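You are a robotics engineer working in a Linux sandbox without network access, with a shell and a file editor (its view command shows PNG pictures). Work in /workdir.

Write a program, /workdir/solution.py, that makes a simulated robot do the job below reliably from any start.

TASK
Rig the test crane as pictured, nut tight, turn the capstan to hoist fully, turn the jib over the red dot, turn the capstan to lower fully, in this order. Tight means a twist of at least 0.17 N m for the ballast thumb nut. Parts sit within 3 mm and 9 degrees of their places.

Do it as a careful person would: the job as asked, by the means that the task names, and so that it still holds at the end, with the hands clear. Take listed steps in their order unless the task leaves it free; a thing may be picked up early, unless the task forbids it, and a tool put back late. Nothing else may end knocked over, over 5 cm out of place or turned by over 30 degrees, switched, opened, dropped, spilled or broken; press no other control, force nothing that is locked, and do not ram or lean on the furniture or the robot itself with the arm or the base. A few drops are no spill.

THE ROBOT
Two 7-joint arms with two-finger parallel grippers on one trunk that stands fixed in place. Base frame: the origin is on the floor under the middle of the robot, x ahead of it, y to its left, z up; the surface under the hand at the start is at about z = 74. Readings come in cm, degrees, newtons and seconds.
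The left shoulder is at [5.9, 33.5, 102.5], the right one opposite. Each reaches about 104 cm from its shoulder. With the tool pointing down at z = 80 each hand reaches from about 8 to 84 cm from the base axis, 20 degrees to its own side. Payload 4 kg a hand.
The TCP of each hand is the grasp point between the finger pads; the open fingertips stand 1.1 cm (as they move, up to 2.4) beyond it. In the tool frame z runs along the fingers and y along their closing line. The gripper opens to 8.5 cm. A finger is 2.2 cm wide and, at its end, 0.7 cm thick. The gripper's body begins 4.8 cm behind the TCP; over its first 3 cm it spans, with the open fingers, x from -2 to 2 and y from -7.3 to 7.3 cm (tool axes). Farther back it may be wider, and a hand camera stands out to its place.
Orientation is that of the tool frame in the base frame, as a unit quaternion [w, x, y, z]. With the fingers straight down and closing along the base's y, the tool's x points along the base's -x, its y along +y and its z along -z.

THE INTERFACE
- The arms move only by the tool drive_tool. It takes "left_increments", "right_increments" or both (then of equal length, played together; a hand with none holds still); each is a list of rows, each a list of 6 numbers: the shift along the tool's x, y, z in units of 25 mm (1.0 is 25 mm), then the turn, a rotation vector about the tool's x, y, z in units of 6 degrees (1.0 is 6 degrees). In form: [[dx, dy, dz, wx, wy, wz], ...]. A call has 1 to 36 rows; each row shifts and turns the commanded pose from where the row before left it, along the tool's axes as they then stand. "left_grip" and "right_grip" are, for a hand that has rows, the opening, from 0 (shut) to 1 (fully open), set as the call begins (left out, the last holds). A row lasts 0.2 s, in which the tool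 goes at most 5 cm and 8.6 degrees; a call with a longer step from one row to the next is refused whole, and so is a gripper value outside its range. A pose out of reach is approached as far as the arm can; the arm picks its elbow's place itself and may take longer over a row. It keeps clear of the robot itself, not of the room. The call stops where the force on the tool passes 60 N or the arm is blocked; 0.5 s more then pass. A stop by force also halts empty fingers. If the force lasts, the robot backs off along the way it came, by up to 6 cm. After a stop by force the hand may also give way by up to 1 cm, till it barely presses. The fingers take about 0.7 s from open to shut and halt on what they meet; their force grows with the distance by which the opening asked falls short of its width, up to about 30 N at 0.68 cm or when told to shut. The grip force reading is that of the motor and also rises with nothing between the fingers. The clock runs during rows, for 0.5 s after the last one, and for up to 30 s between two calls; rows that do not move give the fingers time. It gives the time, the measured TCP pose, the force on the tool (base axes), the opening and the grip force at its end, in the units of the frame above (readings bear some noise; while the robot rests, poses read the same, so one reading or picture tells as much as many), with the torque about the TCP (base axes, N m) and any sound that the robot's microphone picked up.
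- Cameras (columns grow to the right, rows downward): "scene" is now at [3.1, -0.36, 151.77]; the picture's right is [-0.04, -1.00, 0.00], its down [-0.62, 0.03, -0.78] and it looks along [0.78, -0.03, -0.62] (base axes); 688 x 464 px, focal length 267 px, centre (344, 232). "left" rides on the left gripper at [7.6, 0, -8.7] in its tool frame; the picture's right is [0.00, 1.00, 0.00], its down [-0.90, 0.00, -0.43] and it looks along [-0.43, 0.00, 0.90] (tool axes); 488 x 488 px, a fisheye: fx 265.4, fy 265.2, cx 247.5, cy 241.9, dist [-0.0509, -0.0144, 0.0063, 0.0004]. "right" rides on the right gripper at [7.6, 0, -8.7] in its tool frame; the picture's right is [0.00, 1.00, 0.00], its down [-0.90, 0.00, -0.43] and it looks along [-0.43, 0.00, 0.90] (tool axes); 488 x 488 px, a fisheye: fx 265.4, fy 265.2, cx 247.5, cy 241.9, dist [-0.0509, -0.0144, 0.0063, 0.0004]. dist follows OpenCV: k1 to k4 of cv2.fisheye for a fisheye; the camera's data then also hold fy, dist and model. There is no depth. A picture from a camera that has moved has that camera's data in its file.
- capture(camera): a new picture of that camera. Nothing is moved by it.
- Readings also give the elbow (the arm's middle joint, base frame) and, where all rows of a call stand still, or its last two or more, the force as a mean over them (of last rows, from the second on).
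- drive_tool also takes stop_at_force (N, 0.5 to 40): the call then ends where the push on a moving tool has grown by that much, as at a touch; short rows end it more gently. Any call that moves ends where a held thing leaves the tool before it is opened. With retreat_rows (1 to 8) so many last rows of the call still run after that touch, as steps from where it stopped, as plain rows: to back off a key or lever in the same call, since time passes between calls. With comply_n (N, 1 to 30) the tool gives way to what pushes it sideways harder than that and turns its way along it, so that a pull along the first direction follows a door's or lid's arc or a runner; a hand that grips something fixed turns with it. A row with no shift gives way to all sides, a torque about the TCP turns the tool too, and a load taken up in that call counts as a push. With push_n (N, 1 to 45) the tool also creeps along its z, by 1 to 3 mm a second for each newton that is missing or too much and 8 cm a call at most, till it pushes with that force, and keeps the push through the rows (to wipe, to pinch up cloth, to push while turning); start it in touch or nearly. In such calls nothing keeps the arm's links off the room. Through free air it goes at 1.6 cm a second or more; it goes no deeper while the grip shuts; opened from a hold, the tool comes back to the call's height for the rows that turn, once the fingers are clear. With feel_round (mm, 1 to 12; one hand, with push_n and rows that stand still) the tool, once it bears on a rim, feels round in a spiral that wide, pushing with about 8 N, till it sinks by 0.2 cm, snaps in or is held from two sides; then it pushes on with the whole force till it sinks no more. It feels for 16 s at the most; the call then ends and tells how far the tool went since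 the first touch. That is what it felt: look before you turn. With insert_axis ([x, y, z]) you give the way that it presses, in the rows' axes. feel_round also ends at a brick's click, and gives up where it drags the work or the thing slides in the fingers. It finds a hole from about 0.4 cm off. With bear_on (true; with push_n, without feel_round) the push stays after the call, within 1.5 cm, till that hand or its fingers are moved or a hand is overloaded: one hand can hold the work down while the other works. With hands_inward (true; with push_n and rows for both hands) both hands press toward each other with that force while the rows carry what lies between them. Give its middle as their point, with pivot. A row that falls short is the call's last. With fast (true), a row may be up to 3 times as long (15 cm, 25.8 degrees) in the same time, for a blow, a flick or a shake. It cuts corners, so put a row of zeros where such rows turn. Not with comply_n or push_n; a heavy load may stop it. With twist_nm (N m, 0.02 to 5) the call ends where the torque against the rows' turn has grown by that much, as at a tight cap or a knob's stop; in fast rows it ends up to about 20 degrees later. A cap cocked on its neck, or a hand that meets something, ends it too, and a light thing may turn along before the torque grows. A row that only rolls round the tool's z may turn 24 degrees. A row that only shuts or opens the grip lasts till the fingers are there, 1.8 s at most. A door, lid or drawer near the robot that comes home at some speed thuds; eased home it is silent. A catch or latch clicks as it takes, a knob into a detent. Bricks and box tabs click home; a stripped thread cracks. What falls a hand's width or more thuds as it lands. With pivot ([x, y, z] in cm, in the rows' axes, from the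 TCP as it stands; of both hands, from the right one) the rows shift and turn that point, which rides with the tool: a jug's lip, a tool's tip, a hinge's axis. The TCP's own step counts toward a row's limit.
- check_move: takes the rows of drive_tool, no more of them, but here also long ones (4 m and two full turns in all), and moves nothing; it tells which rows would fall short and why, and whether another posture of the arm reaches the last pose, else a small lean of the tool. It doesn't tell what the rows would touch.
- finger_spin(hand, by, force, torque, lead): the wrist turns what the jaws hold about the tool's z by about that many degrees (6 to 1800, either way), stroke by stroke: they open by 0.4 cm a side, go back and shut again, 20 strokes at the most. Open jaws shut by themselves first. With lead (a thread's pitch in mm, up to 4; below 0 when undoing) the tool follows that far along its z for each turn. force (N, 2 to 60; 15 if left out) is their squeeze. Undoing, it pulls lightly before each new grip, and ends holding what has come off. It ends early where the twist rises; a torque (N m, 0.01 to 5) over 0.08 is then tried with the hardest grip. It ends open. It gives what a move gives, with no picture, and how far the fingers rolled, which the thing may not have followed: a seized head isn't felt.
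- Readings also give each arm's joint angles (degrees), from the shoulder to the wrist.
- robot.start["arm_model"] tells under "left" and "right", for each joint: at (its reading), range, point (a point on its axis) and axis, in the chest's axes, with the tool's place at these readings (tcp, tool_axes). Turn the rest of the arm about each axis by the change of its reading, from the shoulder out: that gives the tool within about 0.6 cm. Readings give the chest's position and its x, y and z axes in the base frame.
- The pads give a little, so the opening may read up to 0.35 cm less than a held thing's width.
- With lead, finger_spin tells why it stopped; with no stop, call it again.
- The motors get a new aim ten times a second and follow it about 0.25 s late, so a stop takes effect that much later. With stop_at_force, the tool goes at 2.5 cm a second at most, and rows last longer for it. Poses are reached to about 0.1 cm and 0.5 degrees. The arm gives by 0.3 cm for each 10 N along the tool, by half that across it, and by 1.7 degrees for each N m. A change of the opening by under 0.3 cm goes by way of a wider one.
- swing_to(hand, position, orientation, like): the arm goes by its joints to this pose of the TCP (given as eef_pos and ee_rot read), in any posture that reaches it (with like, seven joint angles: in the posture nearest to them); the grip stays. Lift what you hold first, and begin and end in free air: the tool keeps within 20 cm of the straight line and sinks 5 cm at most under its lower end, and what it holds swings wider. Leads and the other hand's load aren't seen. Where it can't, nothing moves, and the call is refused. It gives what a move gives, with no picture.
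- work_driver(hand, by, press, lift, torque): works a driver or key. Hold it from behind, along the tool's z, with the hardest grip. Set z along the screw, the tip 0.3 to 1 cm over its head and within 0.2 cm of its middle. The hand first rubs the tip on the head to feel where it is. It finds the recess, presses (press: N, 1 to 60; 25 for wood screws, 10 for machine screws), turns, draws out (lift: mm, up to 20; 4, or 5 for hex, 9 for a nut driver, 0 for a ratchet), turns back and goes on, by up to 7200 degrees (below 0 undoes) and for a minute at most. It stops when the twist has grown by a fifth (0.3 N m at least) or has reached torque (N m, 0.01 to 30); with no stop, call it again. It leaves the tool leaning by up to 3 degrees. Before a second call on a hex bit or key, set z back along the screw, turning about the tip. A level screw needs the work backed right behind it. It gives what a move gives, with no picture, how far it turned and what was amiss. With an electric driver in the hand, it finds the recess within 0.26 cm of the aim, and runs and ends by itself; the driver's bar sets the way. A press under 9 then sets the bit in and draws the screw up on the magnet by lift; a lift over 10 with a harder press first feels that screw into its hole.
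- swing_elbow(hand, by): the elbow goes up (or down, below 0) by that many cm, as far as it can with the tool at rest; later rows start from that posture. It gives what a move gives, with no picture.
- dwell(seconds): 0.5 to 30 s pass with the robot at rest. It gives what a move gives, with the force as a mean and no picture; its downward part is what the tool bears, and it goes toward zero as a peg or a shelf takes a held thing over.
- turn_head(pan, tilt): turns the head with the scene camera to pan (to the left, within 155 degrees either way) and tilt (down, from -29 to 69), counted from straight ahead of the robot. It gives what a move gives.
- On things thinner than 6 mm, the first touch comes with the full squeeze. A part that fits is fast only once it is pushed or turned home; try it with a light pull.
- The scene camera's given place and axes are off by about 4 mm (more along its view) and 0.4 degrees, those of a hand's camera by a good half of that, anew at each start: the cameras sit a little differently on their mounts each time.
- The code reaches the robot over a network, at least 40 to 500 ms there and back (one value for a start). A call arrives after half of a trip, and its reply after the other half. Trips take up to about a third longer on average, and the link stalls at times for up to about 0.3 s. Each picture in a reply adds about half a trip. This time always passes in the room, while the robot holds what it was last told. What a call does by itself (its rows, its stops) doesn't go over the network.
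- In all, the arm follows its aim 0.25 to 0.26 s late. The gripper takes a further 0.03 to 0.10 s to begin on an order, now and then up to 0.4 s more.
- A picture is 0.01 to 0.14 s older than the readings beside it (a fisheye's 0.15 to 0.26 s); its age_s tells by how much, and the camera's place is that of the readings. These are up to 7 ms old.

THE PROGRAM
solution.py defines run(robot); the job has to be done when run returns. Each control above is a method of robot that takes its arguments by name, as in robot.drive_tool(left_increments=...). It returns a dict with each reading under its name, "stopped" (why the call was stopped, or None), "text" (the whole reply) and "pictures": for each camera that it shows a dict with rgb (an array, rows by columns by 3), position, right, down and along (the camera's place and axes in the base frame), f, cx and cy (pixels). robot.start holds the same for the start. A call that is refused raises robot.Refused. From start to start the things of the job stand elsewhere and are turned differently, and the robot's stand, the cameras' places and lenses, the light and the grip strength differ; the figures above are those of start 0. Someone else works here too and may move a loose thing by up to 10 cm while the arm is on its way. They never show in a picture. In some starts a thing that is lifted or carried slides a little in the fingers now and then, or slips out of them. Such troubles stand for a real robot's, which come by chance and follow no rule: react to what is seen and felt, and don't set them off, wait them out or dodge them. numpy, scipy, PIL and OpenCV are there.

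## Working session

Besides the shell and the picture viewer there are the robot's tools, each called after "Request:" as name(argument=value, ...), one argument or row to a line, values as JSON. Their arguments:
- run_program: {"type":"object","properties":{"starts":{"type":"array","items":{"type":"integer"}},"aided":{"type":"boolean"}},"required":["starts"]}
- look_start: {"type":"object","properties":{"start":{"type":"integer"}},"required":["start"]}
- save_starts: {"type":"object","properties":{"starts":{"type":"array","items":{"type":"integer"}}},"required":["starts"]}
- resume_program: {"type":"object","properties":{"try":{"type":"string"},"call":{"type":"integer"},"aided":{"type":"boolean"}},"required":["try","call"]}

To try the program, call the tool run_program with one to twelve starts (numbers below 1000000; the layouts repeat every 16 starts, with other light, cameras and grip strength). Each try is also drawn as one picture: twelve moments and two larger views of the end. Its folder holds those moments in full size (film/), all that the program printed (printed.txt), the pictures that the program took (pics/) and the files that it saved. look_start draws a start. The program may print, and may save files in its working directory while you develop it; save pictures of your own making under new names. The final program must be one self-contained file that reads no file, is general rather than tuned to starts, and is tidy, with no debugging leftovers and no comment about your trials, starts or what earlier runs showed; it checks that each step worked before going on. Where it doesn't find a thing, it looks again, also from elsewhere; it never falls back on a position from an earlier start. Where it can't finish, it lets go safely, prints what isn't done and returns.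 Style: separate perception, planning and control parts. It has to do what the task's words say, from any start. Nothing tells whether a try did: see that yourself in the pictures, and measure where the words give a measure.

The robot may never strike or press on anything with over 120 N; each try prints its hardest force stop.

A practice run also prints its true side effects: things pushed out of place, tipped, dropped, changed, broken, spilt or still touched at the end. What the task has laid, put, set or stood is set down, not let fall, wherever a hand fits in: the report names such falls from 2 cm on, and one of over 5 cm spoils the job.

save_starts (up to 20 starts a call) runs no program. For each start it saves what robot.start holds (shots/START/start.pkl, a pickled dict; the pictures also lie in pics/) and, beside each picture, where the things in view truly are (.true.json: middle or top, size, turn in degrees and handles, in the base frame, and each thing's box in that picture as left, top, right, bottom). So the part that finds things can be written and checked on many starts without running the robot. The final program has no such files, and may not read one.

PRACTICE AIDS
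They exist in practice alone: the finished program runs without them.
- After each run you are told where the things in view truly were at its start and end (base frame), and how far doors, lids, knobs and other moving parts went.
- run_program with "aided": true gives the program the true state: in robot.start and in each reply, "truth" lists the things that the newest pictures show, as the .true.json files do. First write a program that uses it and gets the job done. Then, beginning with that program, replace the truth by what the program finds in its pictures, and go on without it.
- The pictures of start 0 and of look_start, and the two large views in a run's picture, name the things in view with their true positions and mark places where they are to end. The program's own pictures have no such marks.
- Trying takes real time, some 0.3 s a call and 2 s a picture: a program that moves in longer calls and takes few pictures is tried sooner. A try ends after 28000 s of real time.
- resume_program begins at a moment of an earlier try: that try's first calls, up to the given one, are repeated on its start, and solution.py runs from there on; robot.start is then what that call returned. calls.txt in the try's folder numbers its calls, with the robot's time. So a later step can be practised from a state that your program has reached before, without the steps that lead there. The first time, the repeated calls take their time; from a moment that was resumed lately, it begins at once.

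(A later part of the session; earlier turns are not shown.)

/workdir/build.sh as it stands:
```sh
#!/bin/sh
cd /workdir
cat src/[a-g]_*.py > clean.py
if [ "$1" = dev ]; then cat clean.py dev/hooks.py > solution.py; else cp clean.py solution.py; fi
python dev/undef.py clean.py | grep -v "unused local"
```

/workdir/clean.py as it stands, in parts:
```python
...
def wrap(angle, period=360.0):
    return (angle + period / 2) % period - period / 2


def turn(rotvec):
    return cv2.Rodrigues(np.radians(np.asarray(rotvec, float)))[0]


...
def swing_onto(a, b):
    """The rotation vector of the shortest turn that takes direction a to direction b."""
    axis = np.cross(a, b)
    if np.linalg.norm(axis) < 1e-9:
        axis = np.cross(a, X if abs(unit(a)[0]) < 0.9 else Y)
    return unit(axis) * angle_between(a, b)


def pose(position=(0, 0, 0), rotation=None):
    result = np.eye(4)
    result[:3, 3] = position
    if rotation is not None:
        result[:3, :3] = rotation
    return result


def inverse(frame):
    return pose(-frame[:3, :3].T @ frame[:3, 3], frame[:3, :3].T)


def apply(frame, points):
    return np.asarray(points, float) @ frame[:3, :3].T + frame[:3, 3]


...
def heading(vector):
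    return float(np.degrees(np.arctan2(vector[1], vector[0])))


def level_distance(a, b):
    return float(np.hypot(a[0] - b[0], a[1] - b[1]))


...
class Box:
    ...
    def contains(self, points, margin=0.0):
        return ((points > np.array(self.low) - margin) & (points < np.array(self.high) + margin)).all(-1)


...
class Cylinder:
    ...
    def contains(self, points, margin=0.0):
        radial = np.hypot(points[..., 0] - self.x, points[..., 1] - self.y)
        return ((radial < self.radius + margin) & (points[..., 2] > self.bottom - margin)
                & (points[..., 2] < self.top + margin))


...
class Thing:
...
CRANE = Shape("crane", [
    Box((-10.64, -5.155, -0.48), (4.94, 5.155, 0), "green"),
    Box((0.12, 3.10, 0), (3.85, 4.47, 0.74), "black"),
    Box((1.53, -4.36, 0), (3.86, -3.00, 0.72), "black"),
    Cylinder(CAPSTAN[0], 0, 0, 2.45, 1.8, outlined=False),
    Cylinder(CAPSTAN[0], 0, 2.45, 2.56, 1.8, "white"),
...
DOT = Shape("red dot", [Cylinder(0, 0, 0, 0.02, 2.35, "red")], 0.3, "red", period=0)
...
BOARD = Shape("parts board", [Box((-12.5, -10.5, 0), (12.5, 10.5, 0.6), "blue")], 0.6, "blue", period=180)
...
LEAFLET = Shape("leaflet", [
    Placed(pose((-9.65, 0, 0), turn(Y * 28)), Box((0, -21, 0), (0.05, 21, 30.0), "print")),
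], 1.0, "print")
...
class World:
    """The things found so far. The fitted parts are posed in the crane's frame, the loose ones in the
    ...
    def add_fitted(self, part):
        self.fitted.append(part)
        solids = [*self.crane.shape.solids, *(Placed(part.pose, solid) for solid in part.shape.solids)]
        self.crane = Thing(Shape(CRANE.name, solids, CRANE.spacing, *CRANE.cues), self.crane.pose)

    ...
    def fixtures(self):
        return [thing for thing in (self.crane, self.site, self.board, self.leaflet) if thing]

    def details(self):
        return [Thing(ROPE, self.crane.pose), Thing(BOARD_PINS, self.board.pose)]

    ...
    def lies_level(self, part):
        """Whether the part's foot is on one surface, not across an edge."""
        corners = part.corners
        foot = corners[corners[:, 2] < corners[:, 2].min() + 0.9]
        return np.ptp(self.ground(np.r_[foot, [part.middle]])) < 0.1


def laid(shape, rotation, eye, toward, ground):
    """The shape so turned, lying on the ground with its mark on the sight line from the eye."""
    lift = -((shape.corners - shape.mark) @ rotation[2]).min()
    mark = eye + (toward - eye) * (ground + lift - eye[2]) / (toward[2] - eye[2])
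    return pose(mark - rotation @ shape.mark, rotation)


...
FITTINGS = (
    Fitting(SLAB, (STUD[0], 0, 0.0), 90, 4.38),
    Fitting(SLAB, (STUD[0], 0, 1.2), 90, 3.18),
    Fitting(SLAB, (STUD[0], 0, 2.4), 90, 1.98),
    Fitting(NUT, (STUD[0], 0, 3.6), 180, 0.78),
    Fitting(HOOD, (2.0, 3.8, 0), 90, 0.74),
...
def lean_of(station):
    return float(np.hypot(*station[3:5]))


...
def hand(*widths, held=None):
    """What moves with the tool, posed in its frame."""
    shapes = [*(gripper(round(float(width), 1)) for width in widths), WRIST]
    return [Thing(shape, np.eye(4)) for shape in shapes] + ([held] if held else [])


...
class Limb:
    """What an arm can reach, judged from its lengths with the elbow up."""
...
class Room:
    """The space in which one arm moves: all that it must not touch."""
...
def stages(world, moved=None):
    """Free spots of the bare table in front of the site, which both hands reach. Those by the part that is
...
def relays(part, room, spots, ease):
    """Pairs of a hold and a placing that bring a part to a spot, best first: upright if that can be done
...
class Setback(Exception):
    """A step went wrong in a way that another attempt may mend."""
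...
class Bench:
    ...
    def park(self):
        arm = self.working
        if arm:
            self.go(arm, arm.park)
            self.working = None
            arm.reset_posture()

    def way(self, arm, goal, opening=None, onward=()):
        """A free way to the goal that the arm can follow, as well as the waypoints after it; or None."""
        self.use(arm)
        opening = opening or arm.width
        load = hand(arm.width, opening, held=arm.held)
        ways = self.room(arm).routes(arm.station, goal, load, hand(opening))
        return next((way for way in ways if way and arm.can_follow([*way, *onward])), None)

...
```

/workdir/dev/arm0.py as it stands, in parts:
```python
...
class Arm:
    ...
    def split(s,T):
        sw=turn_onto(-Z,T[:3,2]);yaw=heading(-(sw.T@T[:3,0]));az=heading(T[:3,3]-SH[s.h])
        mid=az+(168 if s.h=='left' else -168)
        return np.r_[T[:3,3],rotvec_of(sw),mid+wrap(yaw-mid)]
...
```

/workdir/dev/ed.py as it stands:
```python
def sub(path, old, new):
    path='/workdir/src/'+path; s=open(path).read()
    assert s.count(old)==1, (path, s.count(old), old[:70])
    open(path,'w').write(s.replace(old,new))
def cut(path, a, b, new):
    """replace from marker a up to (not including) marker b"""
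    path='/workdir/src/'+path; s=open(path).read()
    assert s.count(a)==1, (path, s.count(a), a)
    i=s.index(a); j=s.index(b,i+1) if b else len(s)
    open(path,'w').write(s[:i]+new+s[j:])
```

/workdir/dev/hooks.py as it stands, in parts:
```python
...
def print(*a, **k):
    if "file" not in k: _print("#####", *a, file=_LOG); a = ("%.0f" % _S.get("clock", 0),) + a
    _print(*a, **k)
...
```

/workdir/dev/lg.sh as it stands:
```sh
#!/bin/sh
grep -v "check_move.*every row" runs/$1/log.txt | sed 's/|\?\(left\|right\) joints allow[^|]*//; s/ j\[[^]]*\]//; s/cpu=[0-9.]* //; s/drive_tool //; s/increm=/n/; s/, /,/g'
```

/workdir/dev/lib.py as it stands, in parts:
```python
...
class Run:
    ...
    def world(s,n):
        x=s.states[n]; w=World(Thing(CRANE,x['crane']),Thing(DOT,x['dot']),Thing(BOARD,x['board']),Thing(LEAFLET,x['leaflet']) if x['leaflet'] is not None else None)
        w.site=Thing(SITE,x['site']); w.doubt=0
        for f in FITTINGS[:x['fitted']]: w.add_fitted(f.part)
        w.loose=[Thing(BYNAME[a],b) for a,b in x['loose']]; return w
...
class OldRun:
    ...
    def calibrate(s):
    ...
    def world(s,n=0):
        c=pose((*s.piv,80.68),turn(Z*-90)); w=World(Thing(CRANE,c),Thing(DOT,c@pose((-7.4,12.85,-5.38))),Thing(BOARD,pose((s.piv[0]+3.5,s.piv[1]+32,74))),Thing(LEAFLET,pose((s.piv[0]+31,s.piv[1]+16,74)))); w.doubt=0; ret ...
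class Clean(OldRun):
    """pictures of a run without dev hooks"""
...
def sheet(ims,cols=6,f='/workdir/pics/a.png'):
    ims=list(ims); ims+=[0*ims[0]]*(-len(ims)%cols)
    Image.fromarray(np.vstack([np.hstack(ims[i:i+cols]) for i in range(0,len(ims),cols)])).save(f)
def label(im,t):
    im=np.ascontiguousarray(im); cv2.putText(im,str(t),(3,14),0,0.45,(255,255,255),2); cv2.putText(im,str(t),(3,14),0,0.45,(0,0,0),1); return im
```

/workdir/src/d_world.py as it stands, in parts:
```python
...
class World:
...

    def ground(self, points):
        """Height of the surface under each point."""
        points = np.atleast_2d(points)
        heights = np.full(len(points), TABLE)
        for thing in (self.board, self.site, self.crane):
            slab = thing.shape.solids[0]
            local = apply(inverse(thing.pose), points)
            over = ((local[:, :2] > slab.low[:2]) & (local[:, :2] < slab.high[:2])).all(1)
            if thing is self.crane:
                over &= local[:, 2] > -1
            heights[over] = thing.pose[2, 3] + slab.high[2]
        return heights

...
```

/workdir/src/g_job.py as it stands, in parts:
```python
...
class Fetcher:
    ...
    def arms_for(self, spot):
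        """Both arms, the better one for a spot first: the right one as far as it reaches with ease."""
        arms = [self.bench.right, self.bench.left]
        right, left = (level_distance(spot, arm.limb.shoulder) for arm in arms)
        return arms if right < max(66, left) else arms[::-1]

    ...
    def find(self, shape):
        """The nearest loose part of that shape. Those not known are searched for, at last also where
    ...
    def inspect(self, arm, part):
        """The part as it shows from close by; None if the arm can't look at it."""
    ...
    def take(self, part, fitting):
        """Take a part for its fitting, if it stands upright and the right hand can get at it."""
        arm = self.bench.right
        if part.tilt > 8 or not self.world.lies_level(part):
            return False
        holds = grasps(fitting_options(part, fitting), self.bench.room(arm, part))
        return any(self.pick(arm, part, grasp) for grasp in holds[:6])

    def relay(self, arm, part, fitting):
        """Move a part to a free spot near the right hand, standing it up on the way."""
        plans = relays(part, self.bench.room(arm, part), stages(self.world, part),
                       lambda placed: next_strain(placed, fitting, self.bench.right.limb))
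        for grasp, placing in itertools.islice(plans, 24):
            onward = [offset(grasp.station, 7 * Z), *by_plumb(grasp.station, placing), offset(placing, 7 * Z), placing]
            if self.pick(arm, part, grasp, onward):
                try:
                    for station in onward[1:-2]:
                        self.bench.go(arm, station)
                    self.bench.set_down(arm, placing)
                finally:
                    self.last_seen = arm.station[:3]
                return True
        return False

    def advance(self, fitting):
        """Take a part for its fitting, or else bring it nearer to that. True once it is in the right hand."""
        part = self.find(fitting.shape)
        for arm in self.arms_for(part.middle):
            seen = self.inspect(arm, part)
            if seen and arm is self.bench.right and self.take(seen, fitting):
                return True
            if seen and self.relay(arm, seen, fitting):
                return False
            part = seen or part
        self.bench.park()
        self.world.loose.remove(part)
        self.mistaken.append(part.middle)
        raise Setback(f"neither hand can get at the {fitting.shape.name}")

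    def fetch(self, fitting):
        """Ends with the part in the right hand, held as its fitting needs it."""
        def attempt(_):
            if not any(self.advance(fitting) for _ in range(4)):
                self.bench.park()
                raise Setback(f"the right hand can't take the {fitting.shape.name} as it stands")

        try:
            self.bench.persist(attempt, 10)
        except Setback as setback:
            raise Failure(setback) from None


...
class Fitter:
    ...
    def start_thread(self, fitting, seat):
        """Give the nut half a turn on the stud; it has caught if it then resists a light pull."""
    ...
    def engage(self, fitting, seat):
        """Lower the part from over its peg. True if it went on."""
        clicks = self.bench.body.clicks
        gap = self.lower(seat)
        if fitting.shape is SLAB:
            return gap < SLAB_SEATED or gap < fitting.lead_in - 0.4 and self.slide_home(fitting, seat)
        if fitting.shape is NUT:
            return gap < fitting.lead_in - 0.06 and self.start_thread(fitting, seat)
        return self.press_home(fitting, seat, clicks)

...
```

```bash
cd /workdir && sh dev/lg.sh 022_start211 > /tmp/l.txt; a=$(grep -n "Now fitting the thumb" /tmp/l.txt | cut -d: -f1); b=$(grep -n "Now fitting the engine" /tmp/l.txt | cut -d: -f1); sed -n "${a},${b}p" /tmp/l.txt | grep "fit_held\|refind\|lower\|###\|engage True" | cut -c1-200 | sed 's/insert>engage>//' | awk 'NR<=24 || NR>40' | head -50; grep "refind crane\|judge crane" /tmp/l.txt | cut -c1-150 | head -12
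```

```text
##### Now fitting the thumb nut.
   * fit_held thumb nut [54.96,-9.12,94.58] yaw -96.2 tilt 0.2 ERR [-0.04,-0.02,0.18] tyaw 160.0 ttilt 0 score 5.6 col 0.97 rim 0.60 shown 1.00 HELD d[0.0,0.01,-0.02,0.01,0.0,0.0]
   * refind crane [62.53,-17.52,80.69] yaw -90.5 tilt 0.0 ERR [0.03,-0.02,-0.01] tyaw 0.0 ttilt None score 336.0 col 0.98 rim 0.79 shown 0.58
   * fit_held thumb nut [62.57,-8.57,87.05] yaw -90.6 tilt 0.2 ERR [-0.03,-0.07,0.15] tyaw 166.0 ttilt 0 score 5.3 col 0.97 rim 0.49 shown 1.00 HELD d[-0.0,0.0,-0.01,0.02,0.0,-0.0]
350 t=413.8 lower>feel r n8 stop_a=4.0 -> [62.53,-8.53,87.89,-0.0,-0.49,89.35] F[-0.1,-0.3,0.5] M[0.0,0.04,0.02] w2.39 |stopped in row 5 (right hand): TOUCH
   * lower 0.7448269617506185
353 t=417.1 lower>feel r n8 stop_a=4.0 -> [62.58,-8.5,87.87,-0.08,0.24,89.84] F[-3.1,-0.4,0.9] M[0.03,0.0,0.0] w2.39 |stopped in row 4 (right hand): TOUCH
   * lower 0.7248269617506224
356 t=420.4 lower>feel r n8 stop_a=4.0 -> [62.57,-8.48,87.91,0.0,0.16,89.35] F[0.6,0.5,-0.3] M[-0.01,0.02,-0.03] w2.39 |stopped in row 4 (right hand): TOUCH
   * lower 0.7648269617506145
360 t=424.5 lower>feel r n8 stop_a=4.0 -> [62.49,-8.47,87.91,-0.08,-0.08,89.84] F[-1.0,-0.7,-0.3] M[-0.04,-0.08,0.06] w2.39 |stopped in row 3 (right hand): TOUCH
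   * lower 0.7648269617506145
366 t=429.9 lower>feel r n8 stop_a=4.0 -> [62.41,-8.5,87.9,0.08,0.08,89.84] F[0.0,-0.2,-0.4] M[-0.02,-0.02,0.03] w2.39 |stopped in row 3 (right hand): TOUCH
   * lower 0.7548269617506236
369 t=433.0 lower>feel r n8 stop_a=4.0 -> [62.5,-8.55,87.91,0.08,0.24,89.35] F[0.7,0.7,-4.0] M[0.06,0.01,-0.01] w2.39 |stopped in row 3 (right hand): TOUCH
   * lower 0.7648269617506145
374 t=437.7 lower>feel r n8 stop_a=4.0 -> [62.54,-8.54,87.93,0.16,0.32,89.35] F[-0.3,0.3,-0.4] M[0.01,0.02,0.02] w2.39 |stopped in row 3 (right hand): TOUCH
   * lower 0.7848269617506247
379 t=442.8 lower>feel r n8 stop_a=4.0 -> [62.79,-8.46,88.14,-0.41,-0.24,89.51] F[0.7,0.5,0.2] M[-0.01,0.01,-0.02] w2.39 |stopped in row 5 (right hand): TOUCH
   * lower 0.9948269617506185
385 t=448.3 lower>feel r n8 stop_a=4.0 -> [62.78,-8.44,88.16,0.08,0.24,89.51] F[0.0,0.5,0.4] M[0.0,0.04,-0.03] w2.39 |stopped in row 4 (right hand): TOUCH
   * lower 1.0148269617506145
388 t=451.5 lower>feel r n8 stop_a=4.0 -> [62.65,-8.35,88.13,0.08,-0.24,89.51] F[0.5,-0.1,0.3] M[-0.02,0.0,0.01] w2.39 |stopped in row 3 (right hand): TOUCH
   * lower 0.9848269617506133
428 t=492.1 lower>feel r n8 stop_a=4.0 -> [62.7,-8.58,87.99,0.08,0.24,89.35] F[-0.5,1.2,0.5] M[0.0,-0.02,0.02] w2.39 |stopped in row 4 (right hand): TOUCH
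   * lower 0.8448269617506128
##### Setback: the thumb nut didn't find its peg.
   * refind crane [62.59,-17.53,80.7] yaw -90.3 tilt 0.0 ERR [-0.01,-0.13,0.0] tyaw 0.0 ttilt None score 727.3 col 0.98 rim 0.78 shown 0.73
   * fit_held thumb nut [55.15,-9.29,94.68] yaw -96.5 tilt 0.2 ERR [0.05,-0.09,0.08] tyaw 157.0 ttilt 0 score 5.9 col 0.99 rim 0.62 shown 1.00 HELD d[-0.03,0.01,-0.06,-0.0,0.0,-0.0]
   * refind crane [62.68,-17.5,80.69] yaw -90.5 tilt 0.0 ERR [0.08,-0.1,-0.01] tyaw 0.0 ttilt None score 345.9 col 0.98 rim 0.80 shown 0.59
   * fit_held thumb nut [62.62,-8.47,87.04] yaw -90.5 tilt 0.1 ERR [0.02,-0.07,0.04] tyaw 163.0 ttilt 0 score 5.5 col 0.99 rim 0.49 shown 1.00 HELD d[-0.02,0.01,-0.07,0.01,0.0,-0.0]
464 t=525.7 lower>feel r n9 stop_a=4.0 -> [62.59,-8.48,87.71,0.24,0.08,89.51] F[-0.4,-0.4,0.9] M[-0.01,0.03,-0.01] w2.36 |stopped in row 4 (right hand): TOUCH
   * lower 0.6530682770493001
   * engage True
   * refind crane [62.6,-17.46,80.71] yaw -89.9 tilt 0.0 ERR [0.0,-0.06,0.01] tyaw 0.7 ttilt None score 769.6 col 0.98 rim 0.78 shown 0.79
##### Now fitting the engine hood.
   * refind crane [62.14,-17.43,80.68] yaw -90.1 tilt 0.0 ERR [-0.36,0.07,-0.02] tyaw 0.0 ttilt None score 326.3 col 0.98 rim 0.69 shown 1.00
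   * refind crane [62.14,-11.53,80.68] yaw 90.9 tilt 0.0 ERR [-0.36,5.97,-0.02] tyaw 0.0 ttilt None score 143.9 col 0.90 rim 0.43 shown 1.00
   * refind crane [62.54,-17.39,80.68] yaw -90.0 tilt 0.0 ERR [0.04,0.11,-0.02] tyaw 0.0 ttilt None score 337.5 col 0.99 rim 0.78 shown 1.00
   * judge crane [62.51,-17.46,80.68] yaw -90.1 tilt 0.0 ERR [0.01,0.04,-0.02] tyaw 0.0 ttilt None score 2968.6 col 0.99 rim 0.79 shown 0.84
   * refind crane [62.46,-17.49,80.68] yaw -90.3 tilt 0.0 ERR [-0.04,0.01,-0.02] tyaw 0.0 ttilt None score 311.9 col 0.98 rim 0.76 shown 0.91
   * refind crane [62.45,-17.46,80.69] yaw -90.1 tilt 0.0 ERR [-0.05,0.04,-0.01] tyaw 0.0 ttilt None score 678.7 col 0.98 rim 0.82 shown 0.79
   * refind crane [62.5,-17.51,80.69] yaw -90.3 tilt 0.0 ERR [-0.0,-0.01,-0.01] tyaw 0.0 ttilt None score 341.1 col 0.98 rim 0.75 shown 0.92
   * refind crane [62.45,-17.53,80.69] yaw -90.3 tilt 0.0 ERR [-0.05,-0.03,-0.01] tyaw 0.0 ttilt None score 678.1 col 0.98 rim 0.83 shown 0.78
   * refind crane [62.5,-17.52,80.69] yaw -90.1 tilt 0.0 ERR [-0.0,-0.02,-0.01] tyaw 0.0 ttilt None score 370.8 col 0.98 rim 0.75 shown 0.92
   * refind crane [62.43,-17.47,80.68] yaw -90.1 tilt 0.0 ERR [-0.07,0.03,-0.02] tyaw 0.0 ttilt None score 638.3 col 0.97 rim 0.80 shown 0.78
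   * refind crane [62.53,-17.52,80.69] yaw -90.5 tilt 0.0 ERR [0.03,-0.02,-0.01] tyaw 0.0 ttilt None score 336.0 col 0.98 rim 0.79 shown 0.58
   * refind crane [62.59,-17.53,80.7] yaw -90.3 tilt 0.0 ERR [-0.01,-0.13,0.0] tyaw 0.0 ttilt None score 727.3 col 0.98 rim 0.78 shown 0.73
```

```bash
cd /workdir && for r in 020_start168 020_start173 022_start204 022_start205 022_start211 022_start212 022_start214; do echo -n "$r: "; sed -n '/Now hoisting/,$p' runs/$r/log.txt | grep "refind crane\|####" | sed 's/.*refind crane.* yaw \(\S*\) tilt.*tyaw \(\S*\) .*/\1(\2)/; s/##### Now //' | tr '\n' ' '; echo; done; sh dev/lg.sh 022_start205 | sed -n '/Now lowering/,$p' | grep "turn_capstan" | cut -c1-200
```

```text
020_start168: hoisting. -88.0(2.0) -90.0(0.0) turning the jib. -89.9(0.0) 30.0(120.0) lowering. 30.0(120.0) 31.2(121.1) 31.0(121.1) ##### The crane is rigged and tested. ##### calls 746 pics 122 cpu 32 
020_start173: hoisting. -89.0(1.2) -90.1(0.0) turning the jib. -90.1(0.0) 29.5(119.7) lowering. 29.5(119.7) 30.5(120.6) 30.5(120.6) ##### The crane is rigged and tested. ##### calls 772 pics 147 cpu 35 
022_start204: hoisting. -89.3(0.6) -90.0(0.0) turning the jib. -90.0(0.0) 30.8(120.8) lowering. 30.8(120.8) 32.6(122.8) 32.7(122.8) ##### The crane is rigged and tested. ##### calls 795 pics 132 cpu 38 
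022_start205: hoisting. -89.5(0.5) -90.0(0.0) turning the jib. -90.0(0.0) 29.9(119.9) lowering. 29.9(119.9) 33.9(123.8) 33.9(123.8) ##### The crane is rigged and tested. ##### calls 672 pics 122 cpu 33 
022_start211: hoisting. -90.7(0.0) -90.5(0.0) turning the jib. -90.6(0.0) 29.5(120.1) lowering. 29.6(120.1) 30.5(121.0) 30.4(121.0) ##### The crane is rigged and tested. ##### calls 900 pics 124 cpu 33 
022_start212: hoisting. -89.3(0.8) -90.2(0.0) turning the jib. -90.2(0.0) 29.9(120.0) lowering. 29.9(120.0) 32.1(122.3) 32.0(122.3) ##### The crane is rigged and tested. ##### calls 726 pics 123 cpu 33 
022_start214: hoisting. -85.8(4.3) -87.7(2.3) turning the jib. -87.8(2.3) 29.9(119.9) lowering. 29.9(119.9) 30.2(120.3) 30.2(120.3) ##### The crane is rigged and tested. ##### calls 837 pics 129 cpu 32 
622 t=928.2 turn_capstan>come_down>go>travel r n21 grip=0.49 -> [59.78,-14.1,94.06,0.14,-0.21,-59.75] F[0.1,-0.4,1.2] M[0.02,0.0,0.0] w4.23 
623 t=929.2 turn_capstan>come_down>go>travel r n2 -> [59.47,-14.15,90.53,-0.08,0.31,-60.1] F[0.7,0.6,-0.6] M[0.01,0.0,-0.02] w4.23 
624 t=930.1 wind>turn_capstan>come_down>settle r n2 -> [59.6,-14.19,89.22,-0.01,-0.26,-59.59] F[0.3,0.4,0.2] M[0.0,-0.01,0.03] w4.23 
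625 t=932.1 wind>turn_capstan>come_down>feel r n7 stop_a=4.0 -> [59.63,-14.21,86.65,-0.08,0.31,-60.1] F[1.3,-0.2,0.1] M[-0.01,-0.03,-0.02] w4.23 
626 t=933.1 wind>turn_capstan>come_down>settle r n2 -> [59.52,-14.1,86.77,-0.02,-0.26,-60.1] F[0.1,0.2,0.6] M[-0.01,-0.02,-0.01] w4.23 
627 t=933.9 wind>turn_capstan>come_down>settle r n1 -> [59.51,-14.23,86.66,-0.02,-0.26,-60.1] F[0.1,-0.6,0.0] M[0.0,0.0,-0.01] w4.23 
628 t=934.7 wind>turn_capstan>come_down>settle r n1 -> [59.63,-14.21,86.73,0.01,0.26,-59.59] F[-0.4,-0.3,0.1] M[-0.03,-0.02,-0.01] w4.23 
629 t=935.5 wind>turn_capstan>come_down>settle r n1 -> [59.55,-14.07,86.63,-0.16,-0.04,-60.0] F[-0.9,0.5,-0.5] M[0.03,-0.01,-0.03] w4.23 
630 t=937.0 wind>turn_capstan>set_fingers r n1 grip=0.32 -> [59.52,-14.08,86.59,-0.1,0.06,-60.0] F[0.7,0.0,-0.1] M[0.0,0.0,0.01] w3.01 
631 t=937.8 wind>turn_capstan>ease r n1 -> [59.52,-14.08,86.59,-0.1,0.06,-60.0] F[0.8,-0.4,-0.2] M[0.0,0.03,-0.01] w3.01 
632 t=944.6 wind>turn_capstan r n31 twist_=0.15 -> [59.54,-14.13,86.59,0.0,-0.0,-239.9] F[0.5,-1.1,-0.2] M[-0.03,0.0,0.03] w3.01 
633 t=945.6 wind>turn_capstan>release>set_fingers r n1 grip=0.47 -> [59.54,-14.13,86.6,0.0,-0.0,120.1] F[0.3,0.7,0.4] M[0.0,0.02,0.02] w4.08 
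634 t=946.8 wind>turn_capstan>withdraw r n3 -> [59.55,-14.15,89.7,0.0,-0.0,120.1] F[0.1,-1.1,-0.3] M[-0.01,-0.02,-0.01] w4.08 
636 t=951.9 turn_capstan>come_down>go>travel r n22 grip=0.49 -> [59.56,-14.17,90.69,0.15,0.07,-42.45] F[-0.4,0.4,-1.0] M[0.01,0.0,-0.01] w4.16 
637 t=952.9 wind>turn_capstan>come_down>settle r n2 -> [59.6,-14.09,89.22,0.15,0.07,-42.31] F[0.0,0.5,-1.0] M[-0.01,0.0,-0.04] w4.16 
638 t=953.7 wind>turn_capstan>come_down>settle r n1 -> [59.56,-14.16,89.2,-0.25,-0.02,-42.31] F[1.1,1.1,-0.9] M[-0.01,-0.02,0.04] w4.16 
639 t=955.7 wind>turn_capstan>come_down>feel r n7 stop_a=4.0 -> [59.56,-14.21,86.6,0.04,0.11,-42.82] F[0.2,0.4,0.4] M[0.0,0.0,0.0] w4.16 
640 t=956.7 wind>turn_capstan>come_down>settle r n2 -> [59.54,-14.09,86.72,0.04,0.11,-42.31] F[-0.1,0.7,-0.2] M[0.0,0.0,0.02] w4.16 
641 t=957.5 wind>turn_capstan>come_down>settle r n1 -> [59.53,-14.1,86.71,0.04,0.11,-42.31] F[0.1,-0.9,-0.1] M[-0.03,-0.03,0.03] w4.16 
642 t=958.3 wind>turn_capstan>come_down>settle r n1 -> [59.53,-14.21,86.62,0.09,-0.4,-42.31] F[-0.1,0.1,-0.4] M[0.02,0.0,0.0] w4.16 
643 t=959.2 wind>turn_capstan>come_down>settle r n1 -> [59.57,-14.16,86.64,-0.26,-0.02,-42.45] F[0.5,-0.3,-1.1] M[-0.05,-0.02,-0.02] w4.16 
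644 t=960.2 wind>turn_capstan>set_fingers r n1 grip=0.32 -> [59.56,-14.14,86.68,-0.15,-0.07,-42.45] F[0.1,0.3,-0.6] M[0.01,-0.02,-0.04] w2.91 
645 t=961.0 wind>turn_capstan>ease r n1 -> [59.56,-14.14,86.68,-0.15,-0.07,-42.45] F[0.6,-0.4,-0.5] M[-0.02,0.01,-0.02] w2.91 
646 t=964.8 wind>turn_capstan r n16 twist_=0.15 -> [59.59,-14.16,86.69,-0.1,-0.05,52.46] F[0.5,0.6,0.2] M[0.01,-0.03,0.01] w2.91 
647 t=969.1 wind>turn_capstan r n34 twist_=0.07 -> [59.69,-14.32,86.69,-0.2,-0.31,77.91] F[0.3,-0.4,-0.3] M[0.0,0.01,0.01] w2.91 |stopped in row 19 (right hand): the torque grew by the amount asked; t
648 t=970.1 wind>turn_capstan>release>set_fingers r n1 grip=0.46 -> [59.66,-14.27,86.68,-0.2,-0.31,77.91] F[0.8,-0.6,-0.2] M[-0.01,-0.01,0.0] w3.88 
649 t=971.3 wind>turn_capstan>withdraw r n3 -> [59.63,-14.23,89.68,-0.12,-0.39,77.91] F[0.2,-1.0,0.8] M[-0.02,0.01,0.02] w3.88 
```

```bash
cd /workdir && export OMP_NUM_THREADS=1 OPENBLAS_NUM_THREADS=1 && cat > /tmp/x.py <<'E'
from ed import *
sub('g_job.py','return gap < fitting.lead_in - 0.06 and self.start_thread(fitting, seat)','return gap < fitting.lead_in + 0.08 and self.start_thread(fitting, seat)')
E
PYTHONPATH=dev python3 /tmp/x.py; cat > dev/tmp.py <<'E'
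from lib import *
R=Clean('021_start205',(62.5,-12.5)); w=R.calibrate()
def pic(R,n): return label(cv2.resize(np.array(Image.open(R.files[n-1]).convert('RGB')),(300,300),interpolation=cv2.INTER_AREA),'%s %d'%(R.states[n]['side'],n))
sheet([pic(R,k) for k in (34,35,37,38,39,42,43,71,138,139,140,141)],4)
E
python3 dev/tmp.py; for r in runs/019_start* runs/02[02]_start*; do sed -n '/Now fitting the thumb/,/Now fitting the engine/p' $r/log.txt | grep "\* lower\|\* engage" | awk '{printf "%s ", substr($3,1,4)}' | cut -c1-100; done | tr '\n' '|'
```

```text
0.62 True |0.69 True |0.69 True |0.76 Fals 0.67 True |0.68 True |0.63 True |0.65 True |0.72 Fals 0.76 Fals 0.77 Fals 0.79 Fals 0.74 Fals 0.63 True |0.66 True |0.64 True |0.60 True |0.61 True |0.66 True |0.61 True |0.69 True |0.74 Fals 0.72 Fals 0.76 Fals 0.76 Fals 0.75 Fals 0.76 Fals 0.78 Fals 0.99 Fals 1.01 Fals 0.98 Fals |0.51 True |0.64 True |
```

View /workdir/pics/a.png

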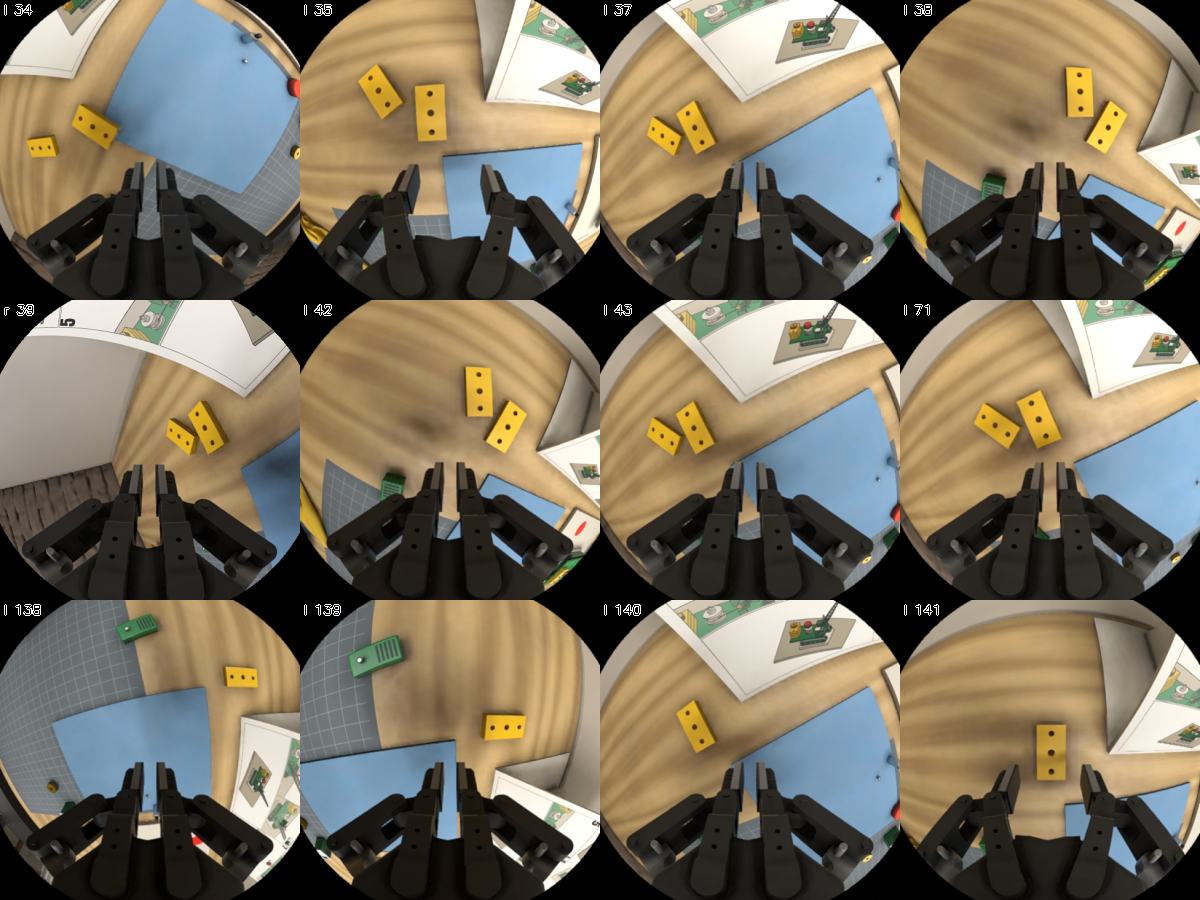

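```bash
cd /workdir && export OMP_NUM_THREADS=1 OPENBLAS_NUM_THREADS=1 && cat > /tmp/x.py <<'E'
from ed import *
sub('g_job.py','''    def relay(self, arm, part, fitting):
        """Move a part to a free spot near the right hand, standing it up on the way."""
''','''    def relay(self, arm, part):
        """Move a part to a free spot near the right hand, standing it up on the way."""
        fitting = next(fitting for fitting in FITTINGS if fitting.shape is part.shape)
''')
cut('g_job.py','    def advance(self, fitting):','    def fetch(self, fitting):','''    def advance(self, fitting):
        """Take a part for its fitting, or else bring it nearer to that, or else move a neighbour out of the
        fingers' way. True once it is in the right hand."""
        spot = self.find(fitting.shape).middle
        for part in self.world.parts_near(spot):
            for arm in self.arms_for(part.middle):
                seen = self.inspect(arm, part)
                if seen and seen.shape is fitting.shape and arm is self.bench.right and self.take(seen, fitting):
                    return True
                if seen and self.relay(arm, seen):
                    return False
                part = seen or part
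        self.bench.park()
        for part in self.world.parts_near(spot)[:1]:
            self.world.loose.remove(part)
        self.mistaken.append(spot)
        raise Setback(f"neither hand can get at the {fitting.shape.name}")

''')
sub('d_world.py','''    def ground(self, points):''','''    def parts_near(self, spot):
        """The loose parts within a hand's width of a spot, nearest first."""
        return sorted((part for part in self.loose if level_distance(part.middle, spot) < 7.5),
                      key=lambda part: level_distance(part.middle, spot))

    def ground(self, points):''')
E
PYTHONPATH=dev python3 /tmp/x.py; ./build.sh dev; cat dev/t_relay.py
```

```text
unused globals ['run']
long lines []
from lib import *
import sys
rng=np.random.default_rng(int(sys.argv[1]))
limbs=[Limb(np.array([5.9,-33.5,102.5])),Limb(np.array([5.9,33.5,102.5]))]
runs=[Run(n) for n in ('014_start106','017_start9','014_start99')]
worlds=[r.world(max(k for k in r.states if r.states[k]['fitted']==0)) for r in runs]
t0=time.time()
while time.time()-t0<float(sys.argv[2]):
    k0=rng.integers(3); w=worlds[k0]; w.loose=[]
    sh=[SLAB,NUT,HOOD,STACK,CAB,KNOB][rng.integers(6)]
    p=apply(w.site.pose,(rng.uniform(-50,10),rng.uniform(-20,19),0)); g=w.ground(np.r_[p[:2],75])[0]
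    up=sh.rests[rng.integers(len(sh.rests))]
    part=Thing(sh,laid(sh,turn(Z*rng.uniform(0,360))@turn(swing_onto(up,Z)),p+Z*10,p,g))
    loc=apply(inverse(w.site.pose),p)
    if not w.lies_level(part) or any(s.contains(apply(inverse(t.pose),part.corners),-.05).any() for t in w.fixtures()+w.details() for s in t.shape.solids): continue
    w.loose=[part]; ok=None
    for k,l in enumerate(limbs):
        room=Room(w,l,[],part); f=[f for f in FITTINGS if f.shape is sh][0]
        t=time.time()
        plan=next(relays(part,room,stages(w,part),lambda q:next_strain(q,f,limbs[0])),None)
        if plan: ok=(k,round(plan[0].cost,1),round(lean_of(plan[0].station)),round(lean_of(plan[1])),'END' if abs(plan[0].held.pose[1,2])>.7 else '',round(time.time()-t,1)); break
    print(k0,sh.name,np.round(loc[:2],1),'tilt %.0f'%part.tilt,ok,np.round(part.middle,1),round(heading(part.pose[:3,2])),np.round(apply(inverse(w.board.pose),part.middle),1),flush=True)
```

```bash
cd /workdir && export OMP_NUM_THREADS=1 OPENBLAS_NUM_THREADS=1 && cat > dev/t_site.py <<'E'
"""which resting poses on and round the crane can be relayed"""
from lib import *
import sys
rng=np.random.default_rng(int(sys.argv[1]))
limbs=[Limb(np.array([5.9,-33.5,102.5])),Limb(np.array([5.9,33.5,102.5]))]
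def mk(piv,k):
    c=pose((*piv,80.68),turn(Z*-90)); w=World(Thing(CRANE,c),Thing(DOT,c@pose((-7.4,12.85,-5.38))),Thing(BOARD,pose((piv[0]+3.5,piv[1]+32,74))),Thing(LEAFLET,pose((piv[0]+31,piv[1]+17,74)))); w.doubt=0
    for f in FITTINGS[:k]: w.add_fitted(f.part)
    return w
def sample():
    while True:
        k=rng.integers(8); f=FITTINGS[k]; sh=f.shape; piv=(rng.choice([57.5,62.5]),rng.choice([-12.5,-17.5,-22.5,-27.5])); w=mk(piv,k)
        for _ in range(20):
            p=apply(w.site.pose,(rng.uniform(-20,12),rng.uniform(-13,14),0)); g=w.ground(np.r_[p[:2],82 if rng.random()<.85 else 75])[0]
            up=sh.rests[rng.integers(len(sh.rests))] if rng.random()<.6 else Z
            part=Thing(sh,laid(sh,turn(Z*rng.uniform(0,360))@turn(swing_onto(up,Z)),p+Z*10,p,g))
            cl=apply(part.pose,sh.cloud)
            if w.lies_level(part) and not any(s.contains(apply(inverse(t.pose),cl),-.05).any() for t in w.fixtures()+w.details() for s in t.shape.solids):
                w.loose=[part]; return w,part,f,piv,k
if __name__=='__main__':
  t0=time.time()
  while time.time()-t0<float(sys.argv[2]):
    w,part,f,piv,k0=sample(); ok=None; loc=apply(inverse(w.site.pose),part.middle)
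    for k,l in enumerate(limbs):
        plan=next(relays(part,Room(w,l,[],part),stages(w,part),lambda q:0),None)
        if plan: ok=(k,round(float(plan[0].cost),1),round(lean_of(plan[0].station))); break
    print('OK' if ok else 'NO',part.shape.name.split()[-1],*np.round(loc,1),'tilt %.0f'%part.tilt,'yaw',round(wrap(heading(part.pose[:3,0])+90)),round(wrap(heading(part.pose[:3,2])+90)),ok,flush=True)
E
(python3 dev/t_site.py 1 120 > /tmp/s1.txt &); python3 dev/t_site.py 2 120 > /tmp/s2.txt; sleep 5; cat /tmp/s1.txt /tmp/s2.txt > /tmp/s.txt; cut -d' ' -f1 /tmp/s.txt | sort | uniq -c; cat > dev/plot_site.py <<'E'
import cv2,numpy as np
im=np.full((600,720,3),255,np.uint8); P=lambda x,y:(int((x+22)*20),int((15-y)*20))
for a,b in (((-17.5,-10),(17.5,17)),((-7,-6.5),(7,6.5)),((-10.64,-5.155),(4.94,5.155))): cv2.rectangle(im,P(*a),P(*b),(0,0,0),1)
for l in open('/tmp/s.txt'):
    t=l.split(); x,y,z=map(float,t[2:5]); c={'slab':'s','nut':'n','hood':'h','stack':'e','cab':'c','knob':'k'}[t[1]]
    cv2.putText(im,c.upper() if z>0 else c,P(x-.2,y-.2),0,.5,(0,150,0) if t[0]=='OK' else (0,0,255),1 if t[0]=='OK' else 2)
cv2.imwrite('/workdir/pics/a.png',im)
E
python3 dev/plot_site.py
```

```text
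    142 NO
    717 OK
```

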